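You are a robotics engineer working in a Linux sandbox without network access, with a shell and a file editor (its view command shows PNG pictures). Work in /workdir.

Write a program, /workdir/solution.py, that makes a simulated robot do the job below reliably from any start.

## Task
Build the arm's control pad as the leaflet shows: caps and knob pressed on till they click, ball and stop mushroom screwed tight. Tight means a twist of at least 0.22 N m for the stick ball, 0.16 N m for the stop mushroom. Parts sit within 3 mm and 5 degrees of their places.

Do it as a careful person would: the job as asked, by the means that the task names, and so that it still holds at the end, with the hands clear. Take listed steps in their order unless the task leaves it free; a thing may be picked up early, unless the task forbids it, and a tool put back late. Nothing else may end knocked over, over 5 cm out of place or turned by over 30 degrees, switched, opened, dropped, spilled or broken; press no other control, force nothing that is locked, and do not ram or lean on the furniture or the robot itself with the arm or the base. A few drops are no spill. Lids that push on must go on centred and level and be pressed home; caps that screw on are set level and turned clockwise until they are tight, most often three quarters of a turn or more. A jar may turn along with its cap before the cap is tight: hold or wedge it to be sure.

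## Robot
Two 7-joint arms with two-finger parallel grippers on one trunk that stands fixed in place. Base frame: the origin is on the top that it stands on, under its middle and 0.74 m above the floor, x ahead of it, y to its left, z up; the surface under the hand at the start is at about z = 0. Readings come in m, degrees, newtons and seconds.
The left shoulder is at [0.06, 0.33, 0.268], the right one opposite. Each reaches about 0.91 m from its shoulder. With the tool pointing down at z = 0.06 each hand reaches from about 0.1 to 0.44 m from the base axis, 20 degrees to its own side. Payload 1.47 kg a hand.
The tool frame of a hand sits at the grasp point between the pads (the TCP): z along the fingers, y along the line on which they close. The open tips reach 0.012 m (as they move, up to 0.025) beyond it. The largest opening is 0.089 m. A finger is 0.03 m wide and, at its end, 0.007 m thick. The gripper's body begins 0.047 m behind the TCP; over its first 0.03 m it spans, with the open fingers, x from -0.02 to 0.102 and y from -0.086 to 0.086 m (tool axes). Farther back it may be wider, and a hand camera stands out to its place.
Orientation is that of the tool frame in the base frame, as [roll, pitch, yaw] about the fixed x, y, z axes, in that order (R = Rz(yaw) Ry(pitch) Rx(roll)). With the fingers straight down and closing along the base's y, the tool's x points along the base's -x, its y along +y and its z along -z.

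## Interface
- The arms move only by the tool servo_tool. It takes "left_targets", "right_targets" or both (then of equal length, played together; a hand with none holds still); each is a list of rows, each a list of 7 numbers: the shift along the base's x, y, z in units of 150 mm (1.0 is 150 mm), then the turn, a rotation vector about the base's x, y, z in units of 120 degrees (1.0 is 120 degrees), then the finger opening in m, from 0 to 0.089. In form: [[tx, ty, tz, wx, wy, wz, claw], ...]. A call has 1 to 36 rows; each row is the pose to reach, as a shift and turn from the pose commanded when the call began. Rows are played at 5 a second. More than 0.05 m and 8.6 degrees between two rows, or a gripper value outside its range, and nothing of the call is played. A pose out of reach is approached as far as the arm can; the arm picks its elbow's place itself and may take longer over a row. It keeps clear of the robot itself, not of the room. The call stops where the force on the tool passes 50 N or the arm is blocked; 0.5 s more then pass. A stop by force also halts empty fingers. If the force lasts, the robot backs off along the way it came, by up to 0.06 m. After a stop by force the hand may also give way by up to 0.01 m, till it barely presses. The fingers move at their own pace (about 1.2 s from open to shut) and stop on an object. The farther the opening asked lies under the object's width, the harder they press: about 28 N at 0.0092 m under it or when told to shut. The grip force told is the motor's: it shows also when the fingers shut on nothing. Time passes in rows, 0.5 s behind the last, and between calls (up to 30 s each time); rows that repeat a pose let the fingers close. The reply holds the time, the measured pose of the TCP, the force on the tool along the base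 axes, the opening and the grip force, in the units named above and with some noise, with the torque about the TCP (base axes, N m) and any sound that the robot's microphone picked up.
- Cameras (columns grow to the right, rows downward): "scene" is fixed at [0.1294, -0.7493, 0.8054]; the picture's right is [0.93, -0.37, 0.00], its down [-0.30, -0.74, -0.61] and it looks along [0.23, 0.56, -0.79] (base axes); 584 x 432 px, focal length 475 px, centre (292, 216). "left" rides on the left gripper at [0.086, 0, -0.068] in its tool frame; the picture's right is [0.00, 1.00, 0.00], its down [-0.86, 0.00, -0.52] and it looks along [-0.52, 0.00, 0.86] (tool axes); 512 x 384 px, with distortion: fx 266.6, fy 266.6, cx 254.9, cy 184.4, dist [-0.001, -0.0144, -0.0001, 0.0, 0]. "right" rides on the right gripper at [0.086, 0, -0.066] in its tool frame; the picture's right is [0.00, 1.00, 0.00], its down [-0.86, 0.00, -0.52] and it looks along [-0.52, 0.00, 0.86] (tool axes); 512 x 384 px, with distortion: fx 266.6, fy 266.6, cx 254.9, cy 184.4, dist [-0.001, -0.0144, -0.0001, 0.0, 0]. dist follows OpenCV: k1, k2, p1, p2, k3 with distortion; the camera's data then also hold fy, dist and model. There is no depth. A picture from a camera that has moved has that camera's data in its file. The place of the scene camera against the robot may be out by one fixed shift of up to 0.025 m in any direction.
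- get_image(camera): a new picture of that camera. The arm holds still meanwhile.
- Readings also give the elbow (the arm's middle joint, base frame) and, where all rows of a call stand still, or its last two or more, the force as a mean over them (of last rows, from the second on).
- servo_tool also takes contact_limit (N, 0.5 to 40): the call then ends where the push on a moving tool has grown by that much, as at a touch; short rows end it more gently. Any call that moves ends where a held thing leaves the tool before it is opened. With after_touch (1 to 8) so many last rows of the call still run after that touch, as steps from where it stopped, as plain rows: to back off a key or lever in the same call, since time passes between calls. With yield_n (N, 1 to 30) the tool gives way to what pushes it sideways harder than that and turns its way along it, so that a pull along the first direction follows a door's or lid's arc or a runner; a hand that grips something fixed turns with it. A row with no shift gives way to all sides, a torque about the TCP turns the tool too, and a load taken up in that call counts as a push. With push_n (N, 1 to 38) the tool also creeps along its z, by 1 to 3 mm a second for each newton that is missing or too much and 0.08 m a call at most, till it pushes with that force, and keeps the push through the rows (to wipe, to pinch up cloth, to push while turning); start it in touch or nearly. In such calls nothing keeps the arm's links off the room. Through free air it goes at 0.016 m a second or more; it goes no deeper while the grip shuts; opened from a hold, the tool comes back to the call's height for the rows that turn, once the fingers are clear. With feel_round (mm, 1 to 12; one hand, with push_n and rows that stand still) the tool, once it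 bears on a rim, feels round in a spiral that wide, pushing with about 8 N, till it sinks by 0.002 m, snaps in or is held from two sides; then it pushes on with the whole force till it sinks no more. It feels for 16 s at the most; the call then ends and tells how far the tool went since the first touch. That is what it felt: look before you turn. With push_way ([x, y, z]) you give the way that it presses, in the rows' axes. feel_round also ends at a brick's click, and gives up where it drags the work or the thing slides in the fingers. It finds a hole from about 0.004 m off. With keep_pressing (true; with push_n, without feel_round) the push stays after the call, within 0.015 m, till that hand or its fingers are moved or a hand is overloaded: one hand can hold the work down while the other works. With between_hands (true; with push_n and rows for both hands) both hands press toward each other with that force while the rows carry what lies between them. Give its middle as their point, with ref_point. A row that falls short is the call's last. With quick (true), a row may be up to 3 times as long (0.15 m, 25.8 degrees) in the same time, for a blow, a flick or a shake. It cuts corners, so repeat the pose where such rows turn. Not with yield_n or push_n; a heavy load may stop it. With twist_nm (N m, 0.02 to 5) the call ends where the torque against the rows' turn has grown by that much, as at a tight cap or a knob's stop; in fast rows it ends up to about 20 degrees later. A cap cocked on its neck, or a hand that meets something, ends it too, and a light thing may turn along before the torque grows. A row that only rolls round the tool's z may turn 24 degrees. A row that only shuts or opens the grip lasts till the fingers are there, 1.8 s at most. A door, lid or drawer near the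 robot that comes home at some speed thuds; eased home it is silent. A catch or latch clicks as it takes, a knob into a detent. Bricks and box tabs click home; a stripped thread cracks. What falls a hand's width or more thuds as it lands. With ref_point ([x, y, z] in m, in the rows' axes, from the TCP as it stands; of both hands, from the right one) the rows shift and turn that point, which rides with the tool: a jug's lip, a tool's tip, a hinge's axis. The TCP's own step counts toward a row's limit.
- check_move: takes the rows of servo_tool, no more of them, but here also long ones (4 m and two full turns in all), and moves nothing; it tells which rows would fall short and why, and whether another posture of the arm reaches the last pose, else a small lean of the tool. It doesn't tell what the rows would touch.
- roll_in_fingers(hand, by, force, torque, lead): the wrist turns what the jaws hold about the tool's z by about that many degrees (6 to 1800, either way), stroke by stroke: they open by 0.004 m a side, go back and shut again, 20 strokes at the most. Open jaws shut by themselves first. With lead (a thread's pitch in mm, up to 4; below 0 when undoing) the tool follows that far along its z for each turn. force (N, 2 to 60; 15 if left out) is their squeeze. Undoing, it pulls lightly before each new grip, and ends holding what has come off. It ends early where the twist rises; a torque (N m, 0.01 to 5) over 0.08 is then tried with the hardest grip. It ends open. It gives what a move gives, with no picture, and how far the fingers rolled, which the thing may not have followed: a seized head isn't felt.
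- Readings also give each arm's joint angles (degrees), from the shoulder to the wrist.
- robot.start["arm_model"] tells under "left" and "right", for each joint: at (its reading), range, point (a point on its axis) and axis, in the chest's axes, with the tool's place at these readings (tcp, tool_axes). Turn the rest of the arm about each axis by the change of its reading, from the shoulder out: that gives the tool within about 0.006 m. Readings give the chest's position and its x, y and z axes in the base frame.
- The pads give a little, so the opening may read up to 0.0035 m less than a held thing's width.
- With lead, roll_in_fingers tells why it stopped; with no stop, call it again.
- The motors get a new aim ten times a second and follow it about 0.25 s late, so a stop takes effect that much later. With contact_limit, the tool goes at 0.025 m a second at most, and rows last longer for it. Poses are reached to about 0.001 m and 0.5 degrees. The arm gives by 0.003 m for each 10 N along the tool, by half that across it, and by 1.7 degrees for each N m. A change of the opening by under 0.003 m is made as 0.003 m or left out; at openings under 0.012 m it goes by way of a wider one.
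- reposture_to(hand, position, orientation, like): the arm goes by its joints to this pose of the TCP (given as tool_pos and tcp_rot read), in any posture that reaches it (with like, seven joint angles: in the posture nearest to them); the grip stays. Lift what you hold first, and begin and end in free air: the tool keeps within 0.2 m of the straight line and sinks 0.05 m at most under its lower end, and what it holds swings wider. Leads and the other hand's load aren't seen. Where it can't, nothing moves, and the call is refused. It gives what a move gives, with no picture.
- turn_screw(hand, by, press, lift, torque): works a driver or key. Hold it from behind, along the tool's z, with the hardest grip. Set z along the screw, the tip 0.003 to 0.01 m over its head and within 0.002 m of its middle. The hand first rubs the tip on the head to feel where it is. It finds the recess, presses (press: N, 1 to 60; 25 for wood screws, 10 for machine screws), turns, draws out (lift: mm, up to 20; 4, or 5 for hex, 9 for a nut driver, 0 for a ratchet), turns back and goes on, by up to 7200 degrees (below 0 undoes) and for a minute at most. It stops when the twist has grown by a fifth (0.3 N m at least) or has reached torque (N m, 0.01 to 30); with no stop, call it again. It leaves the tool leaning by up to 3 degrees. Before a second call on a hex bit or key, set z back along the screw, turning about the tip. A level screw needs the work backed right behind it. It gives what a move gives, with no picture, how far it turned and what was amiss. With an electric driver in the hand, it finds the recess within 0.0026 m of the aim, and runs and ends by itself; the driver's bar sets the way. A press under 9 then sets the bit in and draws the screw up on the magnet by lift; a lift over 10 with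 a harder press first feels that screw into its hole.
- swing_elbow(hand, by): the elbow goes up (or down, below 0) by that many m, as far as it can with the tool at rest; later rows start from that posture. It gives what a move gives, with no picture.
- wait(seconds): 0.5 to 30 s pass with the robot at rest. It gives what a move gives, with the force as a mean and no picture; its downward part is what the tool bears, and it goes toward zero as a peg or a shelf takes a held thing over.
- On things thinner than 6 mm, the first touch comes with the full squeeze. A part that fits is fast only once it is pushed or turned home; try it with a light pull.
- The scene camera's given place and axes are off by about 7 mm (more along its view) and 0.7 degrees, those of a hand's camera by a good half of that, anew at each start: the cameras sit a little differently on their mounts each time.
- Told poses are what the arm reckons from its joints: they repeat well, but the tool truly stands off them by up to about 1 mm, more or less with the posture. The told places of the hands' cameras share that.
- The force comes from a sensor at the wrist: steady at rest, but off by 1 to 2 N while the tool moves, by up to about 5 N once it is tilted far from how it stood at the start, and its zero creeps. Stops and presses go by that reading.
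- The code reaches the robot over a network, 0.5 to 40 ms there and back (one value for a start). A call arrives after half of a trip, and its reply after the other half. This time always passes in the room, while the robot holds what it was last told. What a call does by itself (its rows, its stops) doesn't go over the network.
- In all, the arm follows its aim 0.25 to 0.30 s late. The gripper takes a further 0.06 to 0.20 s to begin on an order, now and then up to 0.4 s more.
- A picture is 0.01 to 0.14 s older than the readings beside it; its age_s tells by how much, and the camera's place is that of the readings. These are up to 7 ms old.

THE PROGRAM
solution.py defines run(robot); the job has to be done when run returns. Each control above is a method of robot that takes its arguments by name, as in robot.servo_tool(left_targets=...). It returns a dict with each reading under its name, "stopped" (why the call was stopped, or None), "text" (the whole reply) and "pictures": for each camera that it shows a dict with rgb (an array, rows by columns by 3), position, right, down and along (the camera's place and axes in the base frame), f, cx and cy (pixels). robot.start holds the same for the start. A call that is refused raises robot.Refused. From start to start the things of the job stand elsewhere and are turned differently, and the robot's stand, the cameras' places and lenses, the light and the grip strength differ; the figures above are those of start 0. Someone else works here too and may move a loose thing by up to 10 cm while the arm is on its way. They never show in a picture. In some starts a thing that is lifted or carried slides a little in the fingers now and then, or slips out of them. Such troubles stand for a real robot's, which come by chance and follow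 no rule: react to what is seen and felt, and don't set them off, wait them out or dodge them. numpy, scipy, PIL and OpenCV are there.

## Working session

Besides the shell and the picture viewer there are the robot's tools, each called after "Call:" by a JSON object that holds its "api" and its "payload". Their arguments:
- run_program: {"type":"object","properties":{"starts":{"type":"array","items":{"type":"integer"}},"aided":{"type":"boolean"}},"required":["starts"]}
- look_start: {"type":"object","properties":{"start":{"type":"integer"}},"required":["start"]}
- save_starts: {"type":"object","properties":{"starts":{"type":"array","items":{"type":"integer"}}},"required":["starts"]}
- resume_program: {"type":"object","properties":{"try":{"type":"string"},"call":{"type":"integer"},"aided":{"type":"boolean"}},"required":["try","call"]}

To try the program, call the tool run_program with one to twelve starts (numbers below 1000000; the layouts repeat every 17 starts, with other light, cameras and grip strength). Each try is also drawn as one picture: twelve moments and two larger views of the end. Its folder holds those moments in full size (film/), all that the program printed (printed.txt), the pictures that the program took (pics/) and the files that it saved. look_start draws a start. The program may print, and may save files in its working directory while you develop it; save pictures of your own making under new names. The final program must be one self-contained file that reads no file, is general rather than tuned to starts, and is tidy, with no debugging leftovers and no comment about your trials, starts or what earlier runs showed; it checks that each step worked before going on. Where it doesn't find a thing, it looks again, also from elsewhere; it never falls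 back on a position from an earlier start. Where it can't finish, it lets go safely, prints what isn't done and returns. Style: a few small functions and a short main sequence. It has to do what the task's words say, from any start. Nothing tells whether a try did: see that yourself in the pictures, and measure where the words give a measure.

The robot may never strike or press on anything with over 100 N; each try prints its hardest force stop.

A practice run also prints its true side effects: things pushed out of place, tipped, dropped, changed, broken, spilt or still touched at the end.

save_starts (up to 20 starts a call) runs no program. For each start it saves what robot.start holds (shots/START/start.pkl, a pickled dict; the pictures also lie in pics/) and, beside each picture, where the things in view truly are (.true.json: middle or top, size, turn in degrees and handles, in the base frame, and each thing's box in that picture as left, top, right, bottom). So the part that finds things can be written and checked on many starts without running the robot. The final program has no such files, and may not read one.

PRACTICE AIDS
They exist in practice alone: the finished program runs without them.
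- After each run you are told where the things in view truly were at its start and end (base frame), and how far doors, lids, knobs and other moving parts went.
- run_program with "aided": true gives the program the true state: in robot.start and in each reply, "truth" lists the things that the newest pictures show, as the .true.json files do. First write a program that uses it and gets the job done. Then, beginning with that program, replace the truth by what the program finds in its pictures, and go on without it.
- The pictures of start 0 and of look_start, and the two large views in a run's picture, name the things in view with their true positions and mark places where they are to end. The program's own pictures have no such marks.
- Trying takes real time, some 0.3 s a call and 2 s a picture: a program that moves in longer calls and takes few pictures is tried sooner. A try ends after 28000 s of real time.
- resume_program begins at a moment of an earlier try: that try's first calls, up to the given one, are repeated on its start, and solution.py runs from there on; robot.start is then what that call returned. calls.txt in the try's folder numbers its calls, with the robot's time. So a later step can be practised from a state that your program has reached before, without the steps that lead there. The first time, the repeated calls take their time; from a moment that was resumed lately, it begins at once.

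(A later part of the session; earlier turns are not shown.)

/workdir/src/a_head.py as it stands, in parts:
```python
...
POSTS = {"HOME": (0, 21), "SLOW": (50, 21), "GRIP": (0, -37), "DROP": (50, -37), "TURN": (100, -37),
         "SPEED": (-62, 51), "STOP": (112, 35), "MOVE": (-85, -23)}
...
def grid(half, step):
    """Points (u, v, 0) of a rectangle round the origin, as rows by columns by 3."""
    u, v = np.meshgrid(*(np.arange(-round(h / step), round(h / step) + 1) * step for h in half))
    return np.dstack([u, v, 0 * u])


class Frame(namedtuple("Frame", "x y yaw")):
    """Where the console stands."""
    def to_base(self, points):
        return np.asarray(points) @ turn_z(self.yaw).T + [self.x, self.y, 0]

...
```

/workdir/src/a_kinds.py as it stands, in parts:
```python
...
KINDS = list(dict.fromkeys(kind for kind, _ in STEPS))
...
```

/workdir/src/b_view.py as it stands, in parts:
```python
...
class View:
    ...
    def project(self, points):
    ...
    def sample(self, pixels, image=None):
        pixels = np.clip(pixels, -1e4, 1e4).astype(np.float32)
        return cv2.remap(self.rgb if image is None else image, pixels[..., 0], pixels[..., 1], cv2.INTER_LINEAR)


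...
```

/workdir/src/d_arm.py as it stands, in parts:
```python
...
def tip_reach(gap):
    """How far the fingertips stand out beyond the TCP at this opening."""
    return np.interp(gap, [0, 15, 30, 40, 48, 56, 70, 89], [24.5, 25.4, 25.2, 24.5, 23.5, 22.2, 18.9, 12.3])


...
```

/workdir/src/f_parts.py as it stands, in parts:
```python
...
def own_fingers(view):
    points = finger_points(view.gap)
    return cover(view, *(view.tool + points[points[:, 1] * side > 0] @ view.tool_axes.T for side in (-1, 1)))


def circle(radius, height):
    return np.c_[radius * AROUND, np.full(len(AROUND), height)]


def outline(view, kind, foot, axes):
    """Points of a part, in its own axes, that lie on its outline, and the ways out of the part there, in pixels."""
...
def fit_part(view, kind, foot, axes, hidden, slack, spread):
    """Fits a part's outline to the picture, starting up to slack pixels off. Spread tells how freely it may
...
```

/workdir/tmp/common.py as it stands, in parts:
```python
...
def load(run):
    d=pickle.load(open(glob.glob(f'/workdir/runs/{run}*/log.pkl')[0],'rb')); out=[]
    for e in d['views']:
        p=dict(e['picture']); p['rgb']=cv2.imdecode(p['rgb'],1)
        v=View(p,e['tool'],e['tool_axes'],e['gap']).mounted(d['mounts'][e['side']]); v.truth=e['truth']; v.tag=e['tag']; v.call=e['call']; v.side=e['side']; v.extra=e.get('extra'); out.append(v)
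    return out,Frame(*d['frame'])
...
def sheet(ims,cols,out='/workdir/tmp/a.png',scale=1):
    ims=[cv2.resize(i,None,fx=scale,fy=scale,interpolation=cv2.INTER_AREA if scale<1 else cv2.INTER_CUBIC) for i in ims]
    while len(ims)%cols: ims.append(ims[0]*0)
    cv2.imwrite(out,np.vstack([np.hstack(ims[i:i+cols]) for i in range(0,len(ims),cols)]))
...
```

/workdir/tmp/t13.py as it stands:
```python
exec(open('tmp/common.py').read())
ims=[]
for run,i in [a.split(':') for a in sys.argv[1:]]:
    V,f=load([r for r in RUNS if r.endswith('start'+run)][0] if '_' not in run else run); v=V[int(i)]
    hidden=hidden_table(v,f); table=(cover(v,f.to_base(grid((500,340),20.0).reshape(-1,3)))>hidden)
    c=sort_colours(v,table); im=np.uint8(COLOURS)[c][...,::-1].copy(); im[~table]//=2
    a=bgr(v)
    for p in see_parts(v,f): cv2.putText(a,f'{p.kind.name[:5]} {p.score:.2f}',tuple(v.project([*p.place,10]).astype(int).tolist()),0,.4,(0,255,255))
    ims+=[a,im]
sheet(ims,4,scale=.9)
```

Call:
{"api": "run_program", "payload": {"starts": [1,3]}}

```text
start 1: the program ran to its end; ended at 463 s after 322 calls; force stops 0; side effects: none; picture: runs/030_start1/film.png
truly, at the start (base frame, m): pad console middle [0.354, 0.194, 0.04], turned -134.0 degrees; button ring middle [0.065, 0.078, 0.006], turned -56.0 degrees; button ring middle [0.226, 0.271, 0.006], turned 91.0 degrees; button ring middle [0.452, 0.372, 0.006], turned -90.0 degrees; button ring middle [0.328, -0.042, 0.006], turned -128.0 degrees; button ring middle [0.302, 0.469, 0.006], turned 120.0 degrees; dust disc middle [0.613, 0.378, 0.006], turned 26.0 degrees; stick sleeve middle [0.21, 0.063, 0.011], turned -121.0 degrees; stop collar middle [0.093, -0.087, 0.006], turned -41.0 degrees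; button cap middle [0.553, 0.289, 0.01], turned -25.0 degrees; button cap middle [0.17, -0.165, 0.01], turned -75.0 degrees; button cap middle [0.466, 0.112, 0.01], turned -177.0 degrees; button cap middle [0.084, 0.162, 0.01], turned -148.0 degrees; button cap middle [0.176, 0.362, 0.01], turned -98.0 degrees; stop mushroom middle [0.11, 0.01, 0.014], turned -62.0 degrees; speed knob middle [0.524, 0.354, 0.01], turned -45.0 degrees
truly, at the end (base frame, m): pad console middle [0.354, 0.194, 0.04], turned -134.0 degrees; button ring middle [0.065, 0.078, 0.006], turned -56.0 degrees; button ring middle [0.293, 0.184, 0.042], turned 126.0 degrees; button ring middle [0.37, 0.179, 0.042], turned -50.0 degrees; button ring middle [0.335, 0.143, 0.042], turned -30.0 degrees; button ring middle [0.328, 0.22, 0.042], turned 136.0 degrees; dust disc middle [0.613, 0.378, 0.006], turned 26.0 degrees; stick sleeve middle [0.21, 0.063, 0.011], turned -121.0 degrees; stop collar middle [0.093, -0.087, 0.006], turned -41.0 degrees; button cap middle [0.553, 0.289, 0.01], turned -25.0 degrees; button cap middle [0.17, -0.165, 0.01], turned -75.0 degrees; button cap middle [0.466, 0.112, 0.01], turned -177.0 degrees; button cap middle [0.084, 0.162, 0.01], turned -148.0 degrees; button cap middle [0.176, 0.362, 0.01], turned -98.0 degrees; stick ball middle [0.036, 0.237, 0.016], turned 15.0 degrees; stop mushroom middle [0.11, 0.01, 0.014], turned -62.0 degrees
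75 ring for SLOW: the ring or a neighbour is not where it was seen
179 ring for SLOW: the ring does not go onto the SLOW post
287 ring for TURN: the ring is out of reach
294 ring for TURN: the ring is out of reach
301 ring for TURN: the ring is out of reach
308 ring for TURN: the ring is out of reach
315 ring for TURN: the ring is out of reach
322 ring for TURN: the ring is out of reach
322 k (most recent call last):
  File "solution.py", line 1045, in run
    try: _run(_Spy(robot))
         ~~~~^^^^^^^^^^^^^
  File "solution.py", line 988, in run
    do_step(arms, bench, kind, post)
    ~~~~~~~^^^^^^^^^^^^^^^^^^^^^^^^^
  File "solution.py", line 1041, in _ds
    STATE["step"] = (kind.name, post); T("==== STEP", kind.name, post, np.array(bench.frame)); return _step(arms, bench, kind, post)
                                                                                                      ~~~~~^^^^^^^^^^^^^^^^^^^^^^^^^
  File "solution.py", line 981, in do_step
    raise Trouble(f"the {kind.name} is not on the {post} post")
<run_path>.Trouble: the ring is not on the TURN post

322 pictures 43 real 713 sim 463

start 3: the program ran to its end; ended at 826 s after 602 calls; force stops 0; side effects: none; picture: runs/030_start3/film.png
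truly, at the start (base frame, m): pad console middle [0.356, -0.3, 0.04], turned -90.0 degrees; button ring middle [0.42, -0.484, 0.006], turned -52.0 degrees; button ring middle [0.5, -0.289, 0.006], turned -138.0 degrees; button ring middle [0.369, -0.104, 0.006], turned -122.0 degrees; button ring middle [0.476, -0.129, 0.006], turned -88.0 degrees; button ring middle [0.445, 0.007, 0.006], turned -85.0 degrees; dust disc middle [0.341, 0.148, 0.006], turned -129.0 degrees; stick sleeve middle [0.246, -0.032, 0.011], turned 9.0 degrees; button cap middle [0.162, -0.194, 0.01], turned 61.0 degrees; button cap middle [0.093, -0.253, 0.01], turned 69.0 degrees; button cap middle [0.309, -0.057, 0.01], turned 148.0 degrees; button cap middle [0.384, -0.58, 0.01], turned -152.0 degrees; button cap middle [0.579, 0.012, 0.01], turned -65.0 degrees; stick ball middle [0.235, -0.499, 0.016], turned 21.0 degrees; stop mushroom middle [0.177, -0.267, 0.014], turned -163.0 degrees; speed knob middle [0.443, -0.07, 0.01], turned -71.0 degrees
truly, at the end (base frame, m): pad console middle [0.356, -0.3, 0.04], turned -90.0 degrees; button ring middle [0.378, -0.35, 0.042], turned 111.0 degrees; button ring middle [0.32, -0.299, 0.042], turned 158.0 degrees; button ring middle [0.378, -0.3, 0.042], turned -79.0 degrees; button ring middle [0.32, -0.399, 0.042], turned -31.0 degrees; button ring middle [0.319, -0.349, 0.042], turned -37.0 degrees; dust disc middle [0.341, 0.148, 0.006], turned -129.0 degrees; stick sleeve middle [0.246, -0.032, 0.011], turned 9.0 degrees; stop collar middle [0.206, -0.618, 0.006], turned -59.0 degrees; button cap middle [0.32, -0.299, 0.055], turned 101.0 degrees; button cap middle [0.093, -0.253, 0.01], turned 69.0 degrees; button cap middle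 [0.309, -0.057, 0.01], turned 148.0 degrees; button cap middle [0.378, -0.3, 0.055], turned -24.0 degrees; button cap middle [0.378, -0.35, 0.055], turned -27.0 degrees; stick ball middle [0.235, -0.499, 0.016], turned 21.0 degrees; stop mushroom middle [0.177, -0.267, 0.014], turned -163.0 degrees
173 ring for DROP: the ring or a neighbour is not where it was seen
354 green cap for GRIP: the fingers did not shut on the green cap
476 green cap for GRIP: the green cap does not go onto the GRIP post
542 amber cap for DROP: the amber cap or a neighbour is not where it was seen
554 amber cap for DROP: the amber cap or a neighbour is not where it was seen
566 amber cap for DROP: the amber cap or a neighbour is not where it was seen
578 amber cap for DROP: the amber cap or a neighbour is not where it was seen
590 amber cap for DROP: the amber cap or a neighbour is not where it was seen
602 amber cap for DROP: the amber cap or a neighbour is not where it was seen
602 st recent call last):
  File "solution.py", line 1045, in run
    try: _run(_Spy(robot))
         ~~~~^^^^^^^^^^^^^
  File "solution.py", line 988, in run
    do_step(arms, bench, kind, post)
    ~~~~~~~^^^^^^^^^^^^^^^^^^^^^^^^^
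  File "solution.py", line 1041, in _ds
    STATE["step"] = (kind.name, post); T("==== STEP", kind.name, post, np.array(bench.frame)); return _step(arms, bench, kind, post)
                                                                                                      ~~~~~^^^^^^^^^^^^^^^^^^^^^^^^^
  File "solution.py", line 981, in do_step
    raise Trouble(f"the {kind.name} is not on the {post} post")
<run_path>.Trouble: the amber cap is not on the DROP post

602 pictures 93 real 1306 sim 0
```

```bash
cd /workdir; cut -c1-190 runs/030_start1/trace.txt | sed -n '22,135p'
```

```text
31 41 l calibrate/look/hold T [ 19.7 -23.9 130.6] f [-0.1 -0.1 -0.1] tz 0.0 g 88.8 tilt 0.3  
32 LOOK 6 _run_module_as_main/_run_code/calibrate
34 44 l _run_code/calibrate/travel T [  8.8   4.9 129.4] f [ 0.2  0.1 -0. ] tz -0.01 g 88.8 tilt 0.1  
35 46 l calibrate/look/hold T [  8.8   4.6 129.8] f [ 0.3  0.2 -0.1] tz -0.01 g 88.8 tilt 0.1  
36 LOOK 7 _run_module_as_main/_run_code/calibrate
38 47 l _run_code/calibrate/travel T [ -6.  -28.6 219.7] f [ 0.2  0.2 -0. ] tz -0.01 g 88.8 tilt 0.2  
39 48 l calibrate/look/hold T [ -6.  -28.6 219.6] f [ 0.2  0.3 -0.1] tz 0.0 g 88.8 tilt 0.1  
40 LOOK 8 _run_module_as_main/_run_code/calibrate
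==== STEP ring HOME [ 354.79  193.57 -134.08]
42 66 l fetch/hover/travel T [-196.8  -54.1  140.1] f [ 0.   0.  -0.1] tz -0.01 g 55.9 tilt 0.3  
43 67 l seen_again/look/hold T [-196.6  -54.1  140.3] f [-0.1 -0.3 -0.2] tz 0.0 g 55.9 tilt 0.3  
44 LOOK 9 fetch/take/seen_again
45 70 l _run_code/fetch/take T [-195.7  -54.8   63.1] f [0.1 0.1 0.1] tz 0.0 g 55.9 tilt 0.1  
46 71 l seen_again/look/hold T [-195.5  -54.9   62.9] f [-0.1 -0.   0. ] tz 0.0 g 55.9 tilt 0.1  
47 LOOK 10 fetch/take/seen_again
48 75 l _run_code/fetch/take T [-195.9  -54.4   26.8] f [ 0.2 -0.2  0. ] tz 0.0 g 55.9 tilt 0.1 contact=5  
49 76 l take/grip/hold T [-196.2  -54.4   27. ] f [ 0.2 -0.2  0.3] tz 0.0 g 33.6 tilt 0.2  
50 77 l take/look/hold T [-196.1  -54.4   27. ] f [ 0.2 -0.3  0.5] tz 0.0 g 33.6 tilt 0.2  
51 LOOK 11 _run_code/fetch/take
   FIT _run_code/fetch/take ring shift(tool) [ 0.06 -0.09 -0.  ] in tool [-0.6   0.16 27.  ] tilt 0.0 share 0.78
52 78 l _run_code/fetch/take F [-194.1  -54.9  112.8] f [-0.3 -0.  -0.3] tz -0.01 g 33.6 tilt 0.1  
54 82 l mount_part/go_over/travel F [  0.7  21.3 112.9] f [ 0.2 -0.1 -0.2] tz 0.0 g 33.6 tilt 0.1  
55 83 l go_over/look/hold F [  0.8  21.4 112.8] f [ 0.2  0.1 -0.2] tz 0.0 g 33.6 tilt 0.1  
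56 LOOK 12 _run_code/mount_part/go_over
   FIT _run_code/mount_part/check_hold ring shift(tool) [ 0.01 -0.1  -0.  ] in tool [-0.59  0.06 26.99] tilt 0.4 share 0.86
57 84 l slip_on/steer/shift F [ 0.9 21.1 53.1] f [-0.1 -0.1 -0.2] tz 0.0 g 33.6 tilt 0.1  
58 85 l mount_part/slip_on/hold F [ 0.8 21.1 53.4] f [ 0.1 -0.1 -0.1] tz -0.01 g 33.6 tilt 0.1  
59 86 l slip_on/steer/shift F [-0.3 20.8 46.3] f [ 0.1  0.  -0.2] tz -0.01 g 33.6 tilt 0.1  
60 87 l mount_part/slip_on/hold F [-0.3 20.9 46.5] f [ 0.  -0.  -0.4] tz -0.01 g 33.6 tilt 0.1  
61 88 l slip_on/steer/shift F [-0.3 20.9 43.1] f [ 0.  -0.1 -0.1] tz 0.0 g 33.6 tilt 0.1  
62 89 l mount_part/slip_on/hold F [-0.3 20.9 43.3] f [ 0.1  0.1 -0.1] tz 0.0 g 33.6 tilt 0.1  
63 93 l slip_on/steer/shift F [-0.2 21.3 37.7] f [-0.5 -0.4 -0.2] tz 0.0 g 33.6 tilt 0.1 contact=1.5  
64 94 l mount_part/slip_on/shift F [ 0.  21.3 36.2] f [ 0.  -0.1  0.3] tz 0.0 g 33.6 tilt 0.1 contact=3 stopped in row 3 (left hand): the force on the tool changed  
65 96 l let_go/grip/hold F [ 0.  21.3 36.2] f [-0.   0.1  0.1] tz -0.01 g 43.7 tilt 0.1  
66 96 l _run_module_as_main/_run_code/mount_part T [ -0.7  21.3 140.9] f [ 0.2 -0.1  0.1] tz -0.01 g 43.7 tilt 0.3  
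67 97 l check_seat/look/hold T [ -0.4  20.8 139.9] f [ 0.1 -0.1 -0.1] tz -0.01 g 43.7 tilt 0.1  
68 LOOK 13 _run_code/mount_part/check_seat
   FIT _run_code/mount_part/check_seat ring shift(tool) [0.28 0.25 0.  ] in tool [ -0.08   0.31 103.9 ] tilt 0.0 share 0.73
==== STEP ring SLOW [ 354.72  193.55 -134.1 ]
70 106 l fetch/hover/travel T [188.8 146.8 139.6] f [-0.   0.2 -0.1] tz 0.0 g 55.7 tilt 0.1  
71 107 l seen_again/look/hold T [188.5 146.7 139.5] f [ 0.2  0.2 -0.1] tz 0.0 g 55.7 tilt 0.1  
72 LOOK 14 fetch/take/seen_again
73 109 l _run_code/fetch/take T [188.3 145.3  63.6] f [ 0.2 -0.2 -0.3] tz -0.02 g 55.7 tilt 0.1  
74 110 l seen_again/look/hold T [188.2 144.9  63.4] f [ 0.1  0.2 -0. ] tz 0.0 g 55.7 tilt 0.1  
75 LOOK 15 fetch/take/seen_again
PRINT ring for SLOW: the ring or a neighbour is not where it was seen
76 113 l _run_module_as_main/_run_code/recover T [188.  145.4 140.6] f [-0.6  0.5  0.3] tz -0.01 g 55.7 tilt 0.1  
78 118 l fetch/hover/travel T [130.5 113.4 140.1] f [-0.2 -0.3 -0.1] tz -0.01 g 55.7 tilt 0.2  
79 119 l seen_again/look/hold T [130.7 113.5 140.1] f [-0.1 -0.1 -0.1] tz -0.01 g 55.7 tilt 0.2  
80 LOOK 16 fetch/take/seen_again
81 122 l _run_code/fetch/take T [131.5 114.   63.2] f [-0.1  0.  -0.1] tz -0.01 g 55.7 tilt 0.1  
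82 123 l seen_again/look/hold T [131.3 113.5  63.1] f [-0.3 -0.1 -0.2] tz 0.0 g 55.7 tilt 0.1  
83 LOOK 17 fetch/take/seen_again
84 127 l _run_code/fetch/take T [131.  112.7  26.7] f [-0.2 -0.1 -0.1] tz 0.0 g 55.7 tilt 0.1 contact=5  
85 128 l take/grip/hold T [131.  112.5  26.6] f [ 0.  -0.   0.1] tz 0.0 g 33.1 tilt 0.4  
86 129 l take/look/hold T [131.  112.5  26.6] f [-0.1 -0.1 -0.1] tz 0.01 g 33.1 tilt 0.4  
87 LOOK 18 _run_code/fetch/take
   FIT _run_code/fetch/take ring shift(tool) [-0.04  0.29 -0.  ] in tool [ 0.42  0.13 26.6 ] tilt 0.0 share 0.58
88 131 l _run_code/fetch/take F [130.6 113.3 113.1] f [-0.4  0.3 -0.1] tz -0.01 g 33.1 tilt 0.0  
90 134 l mount_part/go_over/travel F [ 49.1  21.4 113.4] f [0.1 0.1 0. ] tz 0.01 g 33.1 tilt 0.2  
91 135 l go_over/look/hold F [ 49.4  21.6 113.4] f [ 0.  0. -0.] tz 0.0 g 33.1 tilt 0.2  
92 LOOK 19 _run_code/mount_part/go_over
   FIT _run_code/mount_part/check_hold ring shift(tool) [-0.12 -0.2  -0.  ] in tool [ 0.3  -0.07 26.6 ] tilt 0.5 share 0.77
93 136 l slip_on/steer/shift F [50.6 20.1 53.2] f [-0.1 -0.2  0. ] tz 0.0 g 33.1 tilt 0.1  
94 137 l mount_part/slip_on/hold F [50.5 20.4 53. ] f [ 0.2 -0.2  0.1] tz -0.01 g 33.1 tilt 0.2  
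95 138 l slip_on/steer/shift F [50.  21.1 46.9] f [-0.1 -0.1 -0.3] tz -0.01 g 33.1 tilt 0.2  
96 139 l mount_part/slip_on/hold F [49.9 21.4 47.3] f [ 0.1 -0.1  0. ] tz -0.01 g 33.1 tilt 0.2  
97 139 l slip_on/steer/shift F [49.6 21.6 42.7] f [-0.1  0.1  0.1] tz -0.01 g 33.1 tilt 0.2  
98 140 l mount_part/slip_on/hold F [49.6 21.6 42.8] f [-0.1  0.1  0.1] tz -0.01 g 33.1 tilt 0.2  
99 143 l slip_on/steer/shift F [50.  21.4 40. ] f [ 0.1 -0.1 -0.2] tz 0.0 g 33.1 tilt 0.2 contact=1.5 stopped in row 12 (left hand): the force on the tool changed 
100 144 l slip_on/steer/shift F [48.8 20.9 44. ] f [ 0.1  0.1 -0. ] tz -0.01 g 33.1 tilt 0.2  
101 145 l mount_part/slip_on/hold F [48.8 20.8 43.8] f [0.2 0.1 0. ] tz -0.01 g 33.1 tilt 0.2  
102 146 l slip_on/steer/shift F [49.2 21.  42.6] f [0.1 0.1 0.1] tz 0.0 g 33.1 tilt 0.2  
103 147 l mount_part/slip_on/hold F [49.2 21.  42.7] f [ 0.1 -0.1  0.1] tz -0.01 g 33.1 tilt 0.2  
104 150 l slip_on/steer/shift F [49.4 20.8 40.5] f [-0.1 -0.1  0.2] tz 0.0 g 33.1 tilt 0.2 contact=1.5 stopped in row 12 (left hand): the force on the tool changed 
105 150 l slip_on/steer/shift F [50.6 20.6 43.9] f [ 0.1 -0.2 -0.1] tz -0.01 g 33.1 tilt 0.2  
106 151 l mount_part/slip_on/hold F [50.5 21.  44. ] f [-0.1  0.1 -0.1] tz 0.0 g 33.1 tilt 0.2  
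107 152 l slip_on/steer/shift F [50.4 20.9 43. ] f [ 0.1  0.1 -0.1] tz 0.0 g 33.1 tilt 0.2  
108 153 l mount_part/slip_on/hold F [50.3 20.9 43.1] f [ 0.1  0.2 -0. ] tz 0.0 g 33.1 tilt 0.2  
109 156 l slip_on/steer/shift F [51.4 21.2 40.4] f [ 0.2 -0.2  0.4] tz 0.0 g 33.1 tilt 0.1 contact=1.5 stopped in row 10 (left hand): the force on the tool changed 
110 156 l slip_on/steer/shift F [49.8 21.7 43.8] f [ 0.1 -0.1  0.1] tz -0.01 g 33.1 tilt 0.2  
111 157 l mount_part/slip_on/hold F [50.  21.5 43.6] f [ 0.  0. -0.] tz -0.01 g 33.1 tilt 0.2  
112 158 l slip_on/steer/shift F [48.8 21.4 43.2] f [-0.1 -0.  -0. ] tz -0.01 g 33.1 tilt 0.2  
113 159 l mount_part/slip_on/hold F [48.8 21.4 43.3] f [-0.2  0.1 -0. ] tz -0.01 g 33.1 tilt 0.2  
114 163 l slip_on/steer/shift F [50.1 21.4 38.3] f [ 0.1 -0.1  0.1] tz 0.0 g 33.1 tilt 0.2 contact=1.5 stopped in row 18 (left hand): the force on the tool changed 
115 164 l slip_on/steer/shift F [50.5 20.9 44.3] f [-0.1  0.1 -0. ] tz -0.01 g 33.1 tilt 0.2  
116 165 l mount_part/slip_on/hold F [50.5 20.8 44.1] f [ 0.1 -0.1  0. ] tz -0.01 g 33.1 tilt 0.2  
117 166 l slip_on/steer/shift F [50.8 20.2 42.5] f [ 0.1 -0.1  0.2] tz 0.0 g 33.1 tilt 0.2  
118 166 l mount_part/slip_on/hold F [50.7 20.3 42.6] f [0.1 0.  0. ] tz 0.0 g 33.1 tilt 0.2  
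119 169 l slip_on/steer/shift F [50.2 19.9 40.2] f [0.1 0.4 0.6] tz 0.0 g 33.1 tilt 0.2 contact=1.5 stopped in row 12 (left hand): the force on the tool changed 
120 170 l slip_on/steer/shift F [50.7 21.5 43.7] f [-0.   0.   0.1] tz -0.01 g 33.1 tilt 0.2  
121 171 l mount_part/slip_on/hold F [50.7 21.5 43.6] f [ 0.1  0.1 -0. ] tz -0.01 g 33.1 tilt 0.2  
122 172 l slip_on/steer/shift F [50.3 22.3 42.5] f [-0.1  0.1  0.2] tz 0.0 g 33.1 tilt 0.2  
123 173 l mount_part/slip_on/hold F [50.2 22.3 42.6] f [0.2 0.1 0. ] tz 0.0 g 33.1 tilt 0.2  
124 176 l slip_on/steer/shift F [50.5 21.3 39.7] f [ 0.2 -0.1 -0.1] tz -0.01 g 33.1 tilt 0.1 contact=1.5 stopped in row 13 (left hand): the force on the tool changed 
125 177 l slip_on/steer/shift F [49.2 20.9 44.5] f [0.2 0.1 0. ] tz 0.0 g 33.1 tilt 0.2  
126 178 l mount_part/slip_on/hold F [49.3 20.8 44.3] f [ 0.1  0.1 -0. ] tz -0.01 g 33.1 tilt 0.2  
127 178 l slip_on/steer/shift F [49.3 20.7 42.3] f [0.2 0.1 0.2] tz -0.01 g 33.1 tilt 0.2  
128 179 l mount_part/slip_on/hold F [49.2 20.7 42.4] f [-0.   0.1  0.1] tz -0.01 g 33.1 tilt 0.2  
129 182 l slip_on/steer/shift F [49.5 20.1 40.5] f [-0.   0.3  0.5] tz 0.0 g 33.1 tilt 0.2 contact=1.5 stopped in row 8 (left hand): the force on the tool changed  
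130 182 l slip_on/steer/shift F [49.3 21.  44. ] f [ 0.1  0.1 -0. ] tz -0.01 g 33.1 tilt 0.2  
131 183 l mount_part/slip_on/hold F [49.3 21.  43.9] f [ 0.1  0.1 -0. ] tz 0.0 g 33.1 tilt 0.2  
132 184 l slip_on/steer/shift F [47.7 21.5 42.8] f [-0.1  0.2  0.1] tz 0.0 g 33.1 tilt 0.2  
133 185 l mount_part/slip_on/hold F [47.9 21.2 42.5] f [-0.   0.1 -0. ] tz -0.01 g 33.1 tilt 0.2  
134 186 l slip_on/steer/shift F [48.3 21.3 41.5] f [-0.3  0.3  0.2] tz 0.0 g 33.1 tilt 0.3 contact=1.5 stopped in row 5 (left hand): the force on the tool changed  
135 187 l slip_on/steer/shift F [50.8 20.8 44. ] f [ 0.1  0.1 -0. ] tz -0.01 g 33.1 tilt 0.2  
136 188 l mount_part/slip_on/hold F [50.7 20.7 43.9] f [-0.   0.1  0.1] tz -0.01 g 33.1 tilt 0.2  
137 189 l slip_on/steer/shift F [51.5 21.1 42.8] f [ 0.1  0.1 -0. ] tz -0.01 g 33.1 tilt 0.2  
138 190 l mount_part/slip_on/hold F [51.5 21.  42.8] f [0.1 0.1 0.1] tz -0.01 g 33.1 tilt 0.2  
139 192 l slip_on/steer/shift F [51.5 20.9 40.5] f [0.6 0.1 0.2] tz 0.0 g 33.1 tilt 0.1 contact=1.5 stopped in row 10 (left hand): the force on the tool changed 
140 193 l slip_on/steer/shift F [49.4 21.5 44.5] f [0.1 0.4 0.1] tz -0.01 g 33.1 tilt 0.2  
141 194 l mount_part/slip_on/hold F [49.5 21.4 44.4] f [0.2 0.1 0. ] tz -0.01 g 33.1 tilt 0.2  
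142 195 l slip_on/steer/shift F [48.7 21.3 41.8] f [0.2 0.1 0. ] tz -0.01 g 33.1 tilt 0.2  
143 196 l mount_part/slip_on/hold F [48.6 21.5 42.1] f [ 0.3  0.  -0.1] tz -0.01 g 33.1 tilt 0.2  
```

```bash
cd /workdir && for s in 1 3; do grep -E "STEP|PRINT|FIT|slip_on.*contact|press|\?" runs/030_start$s/trace.txt | sed 's/_run_code\///; s/_run_module_as_main\///; s/(left hand): the force on the tool changed//; s/(right hand): the force on the tool changed//; s/slip_on\/steer\/shift//; s/tz [-0-9.]* //; s/mount_part\///' | cut -c1-135 | uniq -f2 > tmp/s$s.txt; done; sed -n '26,75p' tmp/s1.txt; echo; cat tmp/s3.txt | head -120
```

```text
174 233 l  F [47.6 21.1 41.8] f [0.4 0.4 0.4] g 33.1 tilt 0.2 contact=1.5 stopped in row 4   
179 238 l  F [51.9 20.7 40.7] f [0.5 0.2 0.6] g 33.1 tilt 0.2 contact=1.5 stopped in row 8   
PRINT ring for SLOW: the ring does not go onto the SLOW post
   FIT fetch/take ring shift(tool) [-0.07 -0.56  0.  ] in tool [-0.3   0.07 27.1 ] tilt 0.0 share 0.56
   FIT check_hold ring shift(tool) [-0.13 -0.1  -0.  ] in tool [-0.43 -0.03 27.1 ] tilt 0.5 share 0.92
209 281 l  F [50.4 21.  37.6] f [0.2 0.4 0.3] g 32.9 tilt 0.2 contact=1.5  
210 282 l slip_on/shift F [50.2 21.1 36.2] f [0.1 0.5 0.6] g 32.9 tilt 0.2 contact=3 stopped in row 3   
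   FIT check_seat ring shift(tool) [-0.61  0.08  0.  ] in tool [ -0.22   0.14 103.7 ] tilt 0.0 share 0.76
==== STEP ring GRIP [ 354.61  193.6  -134.13]
   FIT fetch/take ring shift(tool) [-0.43 -0.2  -0.  ] in tool [-0.23  0.2  26.8 ] tilt 0.0 share 0.74
   FIT check_hold ring shift(tool) [ 0.07 -0.18 -0.  ] in tool [-0.15  0.02 26.8 ] tilt 0.5 share 0.85
237 320 l  F [  0.2 -37.5  38.1] f [0.2 0.4 0.5] g 34.1 tilt 0.4 contact=1.5  
238 321 l slip_on/shift F [  0.3 -37.2  36. ] f [0.1 0.4 0.7] g 34.1 tilt 0.4 contact=3 stopped in row 4   
   FIT check_seat ring shift(tool) [ 0.21 -0.2  -0.  ] in tool [  0.56  -0.41 103.9 ] tilt 0.0 share 0.71
==== STEP ring DROP [ 354.64  193.51 -134.1 ]
243 ? travel/route/reaches row 11: the arm would meet the robot's body; short
244 ? travel/route/reaches row 19: the arm would meet the robot's body; short
   FIT fetch/take ring shift(tool) [ 0.18  0.16 -0.  ] in tool [-0.13  0.18 26.9 ] tilt 0.0 share 0.72
   FIT check_hold ring shift(tool) [ 0.07 -0.11 -0.  ] in tool [-0.06  0.07 26.9 ] tilt 0.4 share 0.9
267 355 l  F [ 50.3 -37.5  38.3] f [-0.   0.3  0.5] g 33.6 tilt 0.3 contact=1.5  
268 357 l slip_on/shift F [ 50.1 -37.1  36.3] f [0.1 0.3 0.6] g 33.6 tilt 0.3 contact=3 stopped in row 4   
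   FIT check_seat ring shift(tool) [-0.13 -0.48 -0.  ] in tool [  0.46   0.43 103.3 ] tilt 0.0 share 0.75
==== STEP ring TURN [ 354.61  193.73 -134.13]
PRINT ring for TURN: the ring is out of reach
PRINT k (most recent call last):
    STATE["step"] = (kind.name, post); T("==== STEP", kind.name, post, np.array(bench.frame)); return _step(arms, bench, kind, post)

20 ? travel/route/reaches row 17: the arm is stretched; short by 0.018 m and
21 ? travel/route/reaches row 29: the arm is stretched; short by 0.016 m and
22 ? travel/route/reaches row 17: the arm is stretched; short by 0.018 m and
23 ? travel/route/reaches row 29: the arm is stretched; short by 0.016 m and
24 ? travel/route/reaches row 15: the arm is stretched; short by 0.006 m and
25 ? travel/route/reaches row 28: the arm is stretched; short by 0.043 m and
==== STEP ring HOME [ 356.9  -300.1   -90.14]
   FIT fetch/take ring shift(tool) [-0.3 -0.  -0. ] in tool [-0.43  0.29 26.7 ] tilt 0.0 share 0.57
   FIT check_hold ring shift(tool) [-0.06 -0.14 -0.  ] in tool [-0.5   0.15 26.7 ] tilt 0.5 share 0.94
85 118 r  F [-0.6 21.2 39.9] f [-0.5 -0.2  0.8] g 33.3 tilt 0.3 contact=1.5 stopped in row 11 (right hand): the force on the tool chang
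90 124 r  F [-0.1 21.2 39.4] f [-0.5 -0.1  0.3] g 33.3 tilt 0.3 contact=1.5 stopped in row 13 (right hand): the force on the tool chang
95 130 r  F [ 0.5 21.  39.5] f [-0.  -0.1  0.1] g 33.3 tilt 0.2 contact=1.5 stopped in row 11 (right hand): the force on the tool chang
100 137 r  F [ 0.1 21.5 39.8] f [-0.2  0.   0.3] g 33.3 tilt 0.3 contact=1.5 stopped in row 13 (right hand): the force on the tool chan
105 144 r  F [ 0.3 20.6 38.8] f [0.  0.3 0.1] g 33.3 tilt 0.2 contact=1.5  
106 146 r slip_on/shift F [ 0.6 21.3 35.9] f [-0.  -0.3  0.6] g 33.3 tilt 0.3 contact=3 stopped in row 4  
   FIT check_seat ring shift(tool) [-0.5  -0.21  0.  ] in tool [ -0.09   0.71 103.9 ] tilt 0.0 share 0.68
==== STEP ring SLOW [ 356.99 -300.32  -90.15]
   FIT fetch/take ring shift(tool) [-0.66 -0.37 -0.  ] in tool [-0.42  0.17 26.7 ] tilt 0.0 share 0.46
   FIT check_hold ring shift(tool) [-0.08 -0.16 -0.  ] in tool [-0.5   0.01 26.7 ] tilt 0.4 share 0.85
133 184 r  F [50.1 20.9 37.4] f [-0.1 -0.1  0.4] g 33.6 tilt 0.3 contact=1.5  
134 185 r slip_on/shift F [50.  20.9 35.9] f [-0.1 -0.3  0.7] g 33.6 tilt 0.3 contact=3 stopped in row 3  
   FIT check_seat ring shift(tool) [-0.16  0.15 -0.  ] in tool [ -1.12   0.82 104.39] tilt 0.0 share 0.65
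==== STEP ring GRIP [ 356.83 -300.36  -90.17]
   FIT fetch/take ring shift(tool) [ 0.23 -0.1  -0.  ] in tool [-0.05  0.13 26.2 ] tilt 0.0 share 0.92
   FIT check_hold ring shift(tool) [ 0.03  0.01 -0.  ] in tool [-0.02  0.15 26.2 ] tilt 0.5 share 0.91
161 219 r  F [  0.3 -37.4  37.4] f [-0.1  0.2  0.4] g 33.6 tilt 0.4 contact=1.5  
162 220 r slip_on/shift F [  0.1 -36.9  36.3] f [-0.2  0.   0.5] g 33.6 tilt 0.4 contact=3 stopped in row 3  
   FIT check_seat ring shift(tool) [ 0.03 -0.23 -0.  ] in tool [  0.93   0.02 103.7 ] tilt 0.0 share 0.66
==== STEP ring DROP [ 356.83 -299.82  -90.14]
PRINT ring for DROP: the ring or a neighbour is not where it was seen
   FIT fetch/take ring shift(tool) [ 0.34  0.26 -0.  ] in tool [-0.07  0.15 27.3 ] tilt 0.0 share 0.64
   FIT check_hold ring shift(tool) [-0.14  0.01 -0.  ] in tool [-0.21  0.17 27.3 ] tilt 0.7 share 0.98
197 266 r  F [ 49.8 -37.2  37.5] f [-0.1  0.1  0.3] g 33.6 tilt 0.4 contact=1.5  
198 267 r slip_on/shift F [ 49.7 -37.1  36.2] f [-0.2  0.   0.7] g 33.6 tilt 0.4 contact=3 stopped in row 3  
   FIT check_seat ring shift(tool) [ 0.07 -0.21  0.  ] in tool [ -0.86  -0.17 103.8 ] tilt 0.0 share 0.69
==== STEP ring TURN [ 356.64 -299.89  -90.15]
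   FIT fetch/take ring shift(tool) [ 0.28  0.01 -0.  ] in tool [-0.12  0.1  26.7 ] tilt 0.0 share 0.61
   FIT check_hold ring shift(tool) [-0.06  0.05 -0.  ] in tool [-0.18  0.15 26.7 ] tilt 0.1 share 1.0
225 304 r  F [ 99.8 -36.9  37.8] f [-0.3  0.2  0.5] g 33.9 tilt 0.1 contact=1.5  
226 306 r slip_on/shift F [100.1 -36.6  35.9] f [-0.3  0.   0.8] g 33.9 tilt 0.1 contact=3 stopped in row 3  
   FIT check_seat ring shift(tool) [-0.09  0.47 -0.  ] in tool [ -0.3    0.95 104.2 ] tilt 0.0 share 0.67
==== STEP white cap HOME [ 356.54 -299.94  -90.2 ]
   FIT fetch/take white cap shift(tool) [-0.57 -0.05  0.  ] in tool [-0.82  0.46 34.1 ] tilt 0.0 share 0.7
   FIT check_hold white cap shift(tool) [ 0.2 -0.2 -0. ] in tool [-0.62  0.26 34.1 ] tilt 0.1 share 0.79
269 367 r  F [ 0.1 21.1 48.7] f [-0.3  0.2  0.6] g 29.7 tilt 0.0 contact=1.5  
270 368 r slip_on/shift F [-0.  21.4 46.7] f [-0.3  0.1  1.6] g 29.7 tilt 0.0 contact=3 stopped in row 4  
271 370 r press/hold F [-0.  21.2 45.5] f [-0.3 -4.2 10.2] g 29.7 tilt 0.0 push_n=12  heard: snap 
272 371 r press/hold F [-0.  21.1 45.5] f [-0.3  1.6 -2.1] g 29.7 tilt 0.1 push_n=2  
   FIT check_seat white cap shift(tool) [-0.18 -0.15 -0.  ] in tool [-1.49 -0.07 95.5 ] tilt 0.0 share 0.82
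==== STEP purple cap SLOW [ 357.04 -300.26  -90.15]
   FIT fetch/take purple cap shift(tool) [-0.13  0.7  -0.  ] in tool [ 0.43  0.36 33.9 ] tilt 0.0 share 0.63
   FIT check_hold purple cap shift(tool) [ 0.02 -0.15  0.  ] in tool [ 0.46  0.21 33.9 ] tilt 0.5 share 1.0
335 465 r  F [49.3 21.  48.5] f [-0.4  0.3  0.5] g 30.0 tilt 0.1 contact=1.5  
336 466 r slip_on/shift F [49.3 21.3 47. ] f [-0.3  0.2  1. ] g 30.0 tilt 0.1 contact=3 stopped in row 4  
337 468 r press/hold F [49.3 21.3 45.7] f [-0.1 -4.5 11.3] g 30.0 tilt 0.2 push_n=12  heard: snap 
338 469 r press/hold F [49.3 21.2 45.8] f [-0.6  0.6  0.8] g 30.0 tilt 0.2 push_n=2  
   FIT check_seat purple cap shift(tool) [ 0.11 -0.07 -0.  ] in tool [ 0.5  -0.29 95.6 ] tilt 0.0 share 1.0
==== STEP green cap GRIP [ 356.84 -300.46  -90.23]
   FIT fetch/take green cap shift(tool) [ 1.03 -0.52 -0.18] in tool [ 2.82  0.17 33.92] tilt 0.0 share 0.37
PRINT green cap for GRIP: the fingers did not shut on the green cap
   FIT fetch/take green cap shift(tool) [ 0.56  0.72 -0.1 ] in tool [ 2.43  0.63 34.81] tilt 0.0 share 0.5
   FIT fetch/take green cap shift(tool) [-0.2  0.6  0. ] in tool [-0.74  0.15 34.  ] tilt 0.0 share 0.55
   FIT check_hold green cap shift(tool) [0.16 0.08 0.  ] in tool [-0.58  0.23 34.  ] tilt 0.2 share 0.78
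396 544 r  F [ -0.1 -37.1  49.9] f [-0.5 -0.1  0.5] g 29.7 tilt 0.2 contact=1.5 stopped in row 14 (right hand): the force on the tool c
401 551 r  F [ -0.4 -36.8  50. ] f [-1.  -0.4  0.9] g 29.7 tilt 0.2 contact=1.5 stopped in row 17 (right hand): the force on the tool c
406 558 r  F [  0.4 -37.   50. ] f [-0.3 -0.1  0.3] g 29.7 tilt 0.2 contact=1.5 stopped in row 13 (right hand): the force on the tool c
411 565 r  F [  0.2 -36.3  50.2] f [-0.6 -0.3  0.4] g 29.7 tilt 0.2 contact=1.5 stopped in row 15 (right hand): the force on the tool c
416 572 r  F [  0.4 -37.1  50.1] f [-0.2  0.3  0.8] g 29.7 tilt 0.2 contact=1.5 stopped in row 15 (right hand): the force on the tool c
421 578 r  F [  0.3 -36.   50.3] f [-0.5 -0.3  0.4] g 29.7 tilt 0.2 contact=1.5 stopped in row 13 (right hand): the force on the tool c
426 585 r  F [ -1.  -37.9  51. ] f [-1.2  0.2  0.8] g 29.7 tilt 0.2 contact=1.5 stopped in row 13 (right hand): the force on the tool c
431 591 r  F [ -1.3 -37.1  50.8] f [-1.   0.   0.5] g 29.7 tilt 0.2 contact=1.5 stopped in row 12 (right hand): the force on the tool c
436 598 r  F [  1.1 -37.   50.5] f [0.  0.1 0.8] g 29.7 tilt 0.2 contact=1.5 stopped in row 15 (right hand): the force on the tool chan
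441 604 r  F [ -0.9 -36.4  50.8] f [-0.6 -0.2  0.4] g 29.7 tilt 0.2 contact=1.5 stopped in row 11 (right hand): the force on the tool c
446 611 r  F [  0.9 -37.2  50.4] f [0.  0.  0.7] g 29.7 tilt 0.2 contact=1.5 stopped in row 14 (right hand): the force on the tool chan
451 618 r  F [  0.3 -36.4  50.2] f [-0.5 -0.3  0.4] g 29.7 tilt 0.2 contact=1.5 stopped in row 15 (right hand): the force on the tool c
456 625 r  F [ -0.8 -37.1  50.4] f [-0.7  0.1  0.5] g 29.7 tilt 0.2 contact=1.5 stopped in row 13 (right hand): the force on the tool c
461 631 r  F [  0.5 -35.8  50.9] f [-0.5 -0.2  0.3] g 29.7 tilt 0.2 contact=1.5 stopped in row 13 (right hand): the force on the tool c
466 638 r  F [ -0.1 -38.2  50.9] f [-0.5  0.4  0.4] g 29.7 tilt 0.2 contact=1.5 stopped in row 13 (right hand): the force on the tool c
471 644 r  F [ -1.8 -37.   51.6] f [-0.6 -0.1  0.5] g 29.7 tilt 0.2 contact=1.5 stopped in row 12 (right hand): the force on the tool c
476 650 r  F [  2.9 -36.8  51.9] f [-0.4 -0.3  0.6] g 29.7 tilt 0.2 contact=1.5 stopped in row 10 (right hand): the force on the tool c
PRINT green cap for GRIP: the green cap does not go onto the GRIP post
   FIT fetch/take green cap shift(tool) [-0.24  0.23  0.  ] in tool [-0.77  0.33 34.1 ] tilt 0.0 share 0.7
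   FIT check_hold green cap shift(tool) [ 0.19 -0.12 -0.  ] in tool [-0.58  0.22 34.1 ] tilt 0.2 share 0.79
506 694 r  F [  0.  -37.1  49.8] f [-0.5  0.2  0. ] g 29.7 tilt 0.1 contact=1.5 stopped in row 16 (right hand): the force on the tool c
511 700 r  F [ -0.9 -36.9  50.7] f [-0.9  0.   0.5] g 29.1 tilt 0.1 contact=1.5 stopped in row 12 (right hand): the force on the tool c
516 707 r  F [ -0.1 -36.9  49.2] f [-0.5  0.   0.1] g 29.1 tilt 0.1 contact=1.5 stopped in row 16 (right hand): the force on the tool c
521 714 r  F [ -0.3 -36.1  50.4] f [-0.5 -0.2  0.2] g 29.1 tilt 0.1 contact=1.5 stopped in row 14 (right hand): the force on the tool c
526 720 r  F [  0.4 -37.4  50.1] f [-0.1  0.3  0.6] g 29.1 tilt 0.1 contact=1.5 stopped in row 15 (right hand): the force on the tool c
531 728 r  F [  0.  -36.5  48.8] f [-0.3  0.   0.1] g 29.1 tilt 0.1 contact=1.5  
532 729 r slip_on/shift F [  0.1 -36.5  46.8] f [-0.5 -0.3  1.1] g 29.1 tilt 0.1 contact=3 stopped in row 5  
533 731 r press/hold F [  0.2 -36.6  45.7] f [-1.6 -6.7 11.7] g 29.1 tilt 0.0 push_n=12  heard: snap 
534 732 r press/hold F [  0.2 -36.6  45.7] f [-0.4  0.4 -2.5] g 29.1 tilt 0.2 push_n=2  
   FIT check_seat green cap shift(tool) [ 0.14 -0.11  0.  ] in tool [-0.55  0.86 95.6 ] tilt 0.0 share 0.95
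==== STEP amber cap DROP [ 356.83 -300.03  -90.11]
PRINT amber cap for DROP: the amber cap or a neighbour is not where it was seen
PRINT st recent call last):
    STATE["step"] = (kind.name, post); T("==== STEP", kind.name, post, np.array(bench.frame)); return _step(arms, bench, kind, post)
```

```bash
cd /workdir && sed -i 's/see_parts(v,f)/see_parts(v,Bench(f))/' tmp/t13.py tmp/t9.py && grep -B3 -h "not where" runs/030_start3/trace.txt | grep LOOK | head -3; grep -B2 "shut on" runs/030_start3/trace.txt | grep LOOK;  python3 tmp/t13.py 030_start1:14 030_start1:15 030_start3:26 030_start3:27 030_start3:87 030_start3:88
```

```text
173 LOOK 28 fetch/take/seen_again
542 LOOK 77 fetch/take/seen_again
554 LOOK 80 fetch/take/seen_again
```

View /workdir/tmp/a.png

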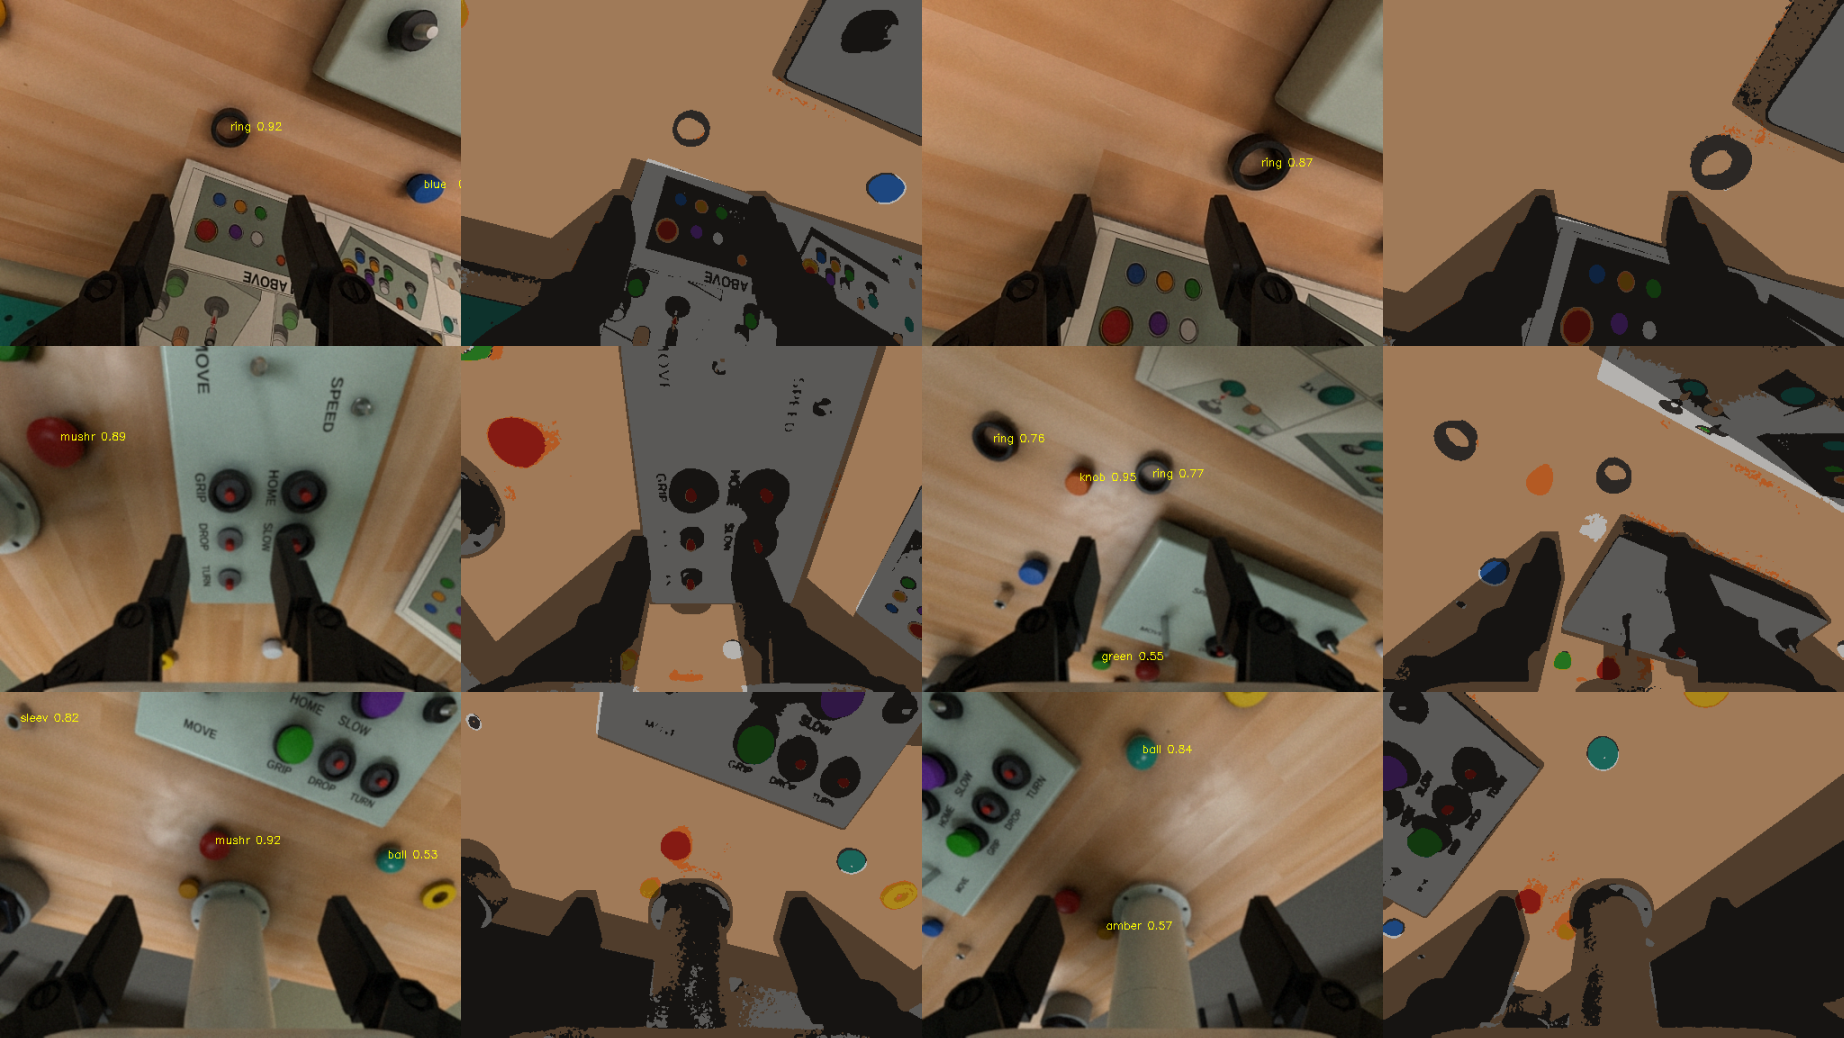

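```bash
cd /workdir && python3 tmp/t13.py 030_start3:28 030_start3:77 && cp tmp/a.png tmp/b.png && grep -B1 "FIT.*take " runs/030_start3/trace.txt | grep LOOK | awk '{print $3}' | tr '\n' ' '; cat > tmp/t14.py <<'E'
exec(open('tmp/common.py').read())
V,f=load(sys.argv[1]); ims=[]
K={k.name:k for k in KINDS}
for i in map(int,sys.argv[2:]):
    v=V[i]; k=K[v.extra['step'][0]]; hid=own_fingers(v); f=Frame(*v.extra['frame'])
    if 'seat' in v.tag: foot=f.to_base([*POSTS[v.extra['step'][1]],k.home])
    elif v.extra['held']: foot=v.tool+v.tool_axes@v.extra['held'][1]
    else: foot=v.tool+v.tool_axes[:,2]*tip_reach(k.width); foot[2]=0
    ft,ax,sh=fit_part(v,k,foot,np.eye(3),hid,8,(5,5,.01,.01))
    c=v.project(foot+[0,0,k.height/2]); S=2.5; G=c+grid((70,70),1/S)[...,:2]; im=(255*(v.sample(G).clip(0,255)/255)**.7).astype(np.uint8)[...,::-1].copy()
    cv2.drawContours(im,cv2.findContours(np.uint8(v.sample(G,hid)>.5),1,1)[0],-1,(255,255,0))
    pts,n=outline(v,k,ft,ax)
    for p in v.project(ft+pts): cv2.circle(im,tuple(((p-c+70)*S).round().astype(int).tolist()),1,(0,255,0) if k.name[0]!='g' else (0,0,255),-1)
    cv2.putText(im,f'{i} {v.tag.split("/")[-1]} {sh:.2f}',(4,16),0,.55,(0,255,255)); ims.append(im)
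sheet(ims,5)
E
python3 tmp/t14.py 030_start3 $(grep -B1 "FIT.*take " runs/030_start3/trace.txt | grep LOOK | awk '{print $3}' | head -10) && python3 -c "
import cv2,numpy as np
a,b=cv2.imread('tmp/a.png'),cv2.imread('tmp/b.png'); cv2.imwrite('tmp/a.png',np.vstack([a,cv2.resize(b,(a.shape[1],b.shape[0]))]))"
```

```text
14 19 24 31 36 45 59 64 67 70 74 
```

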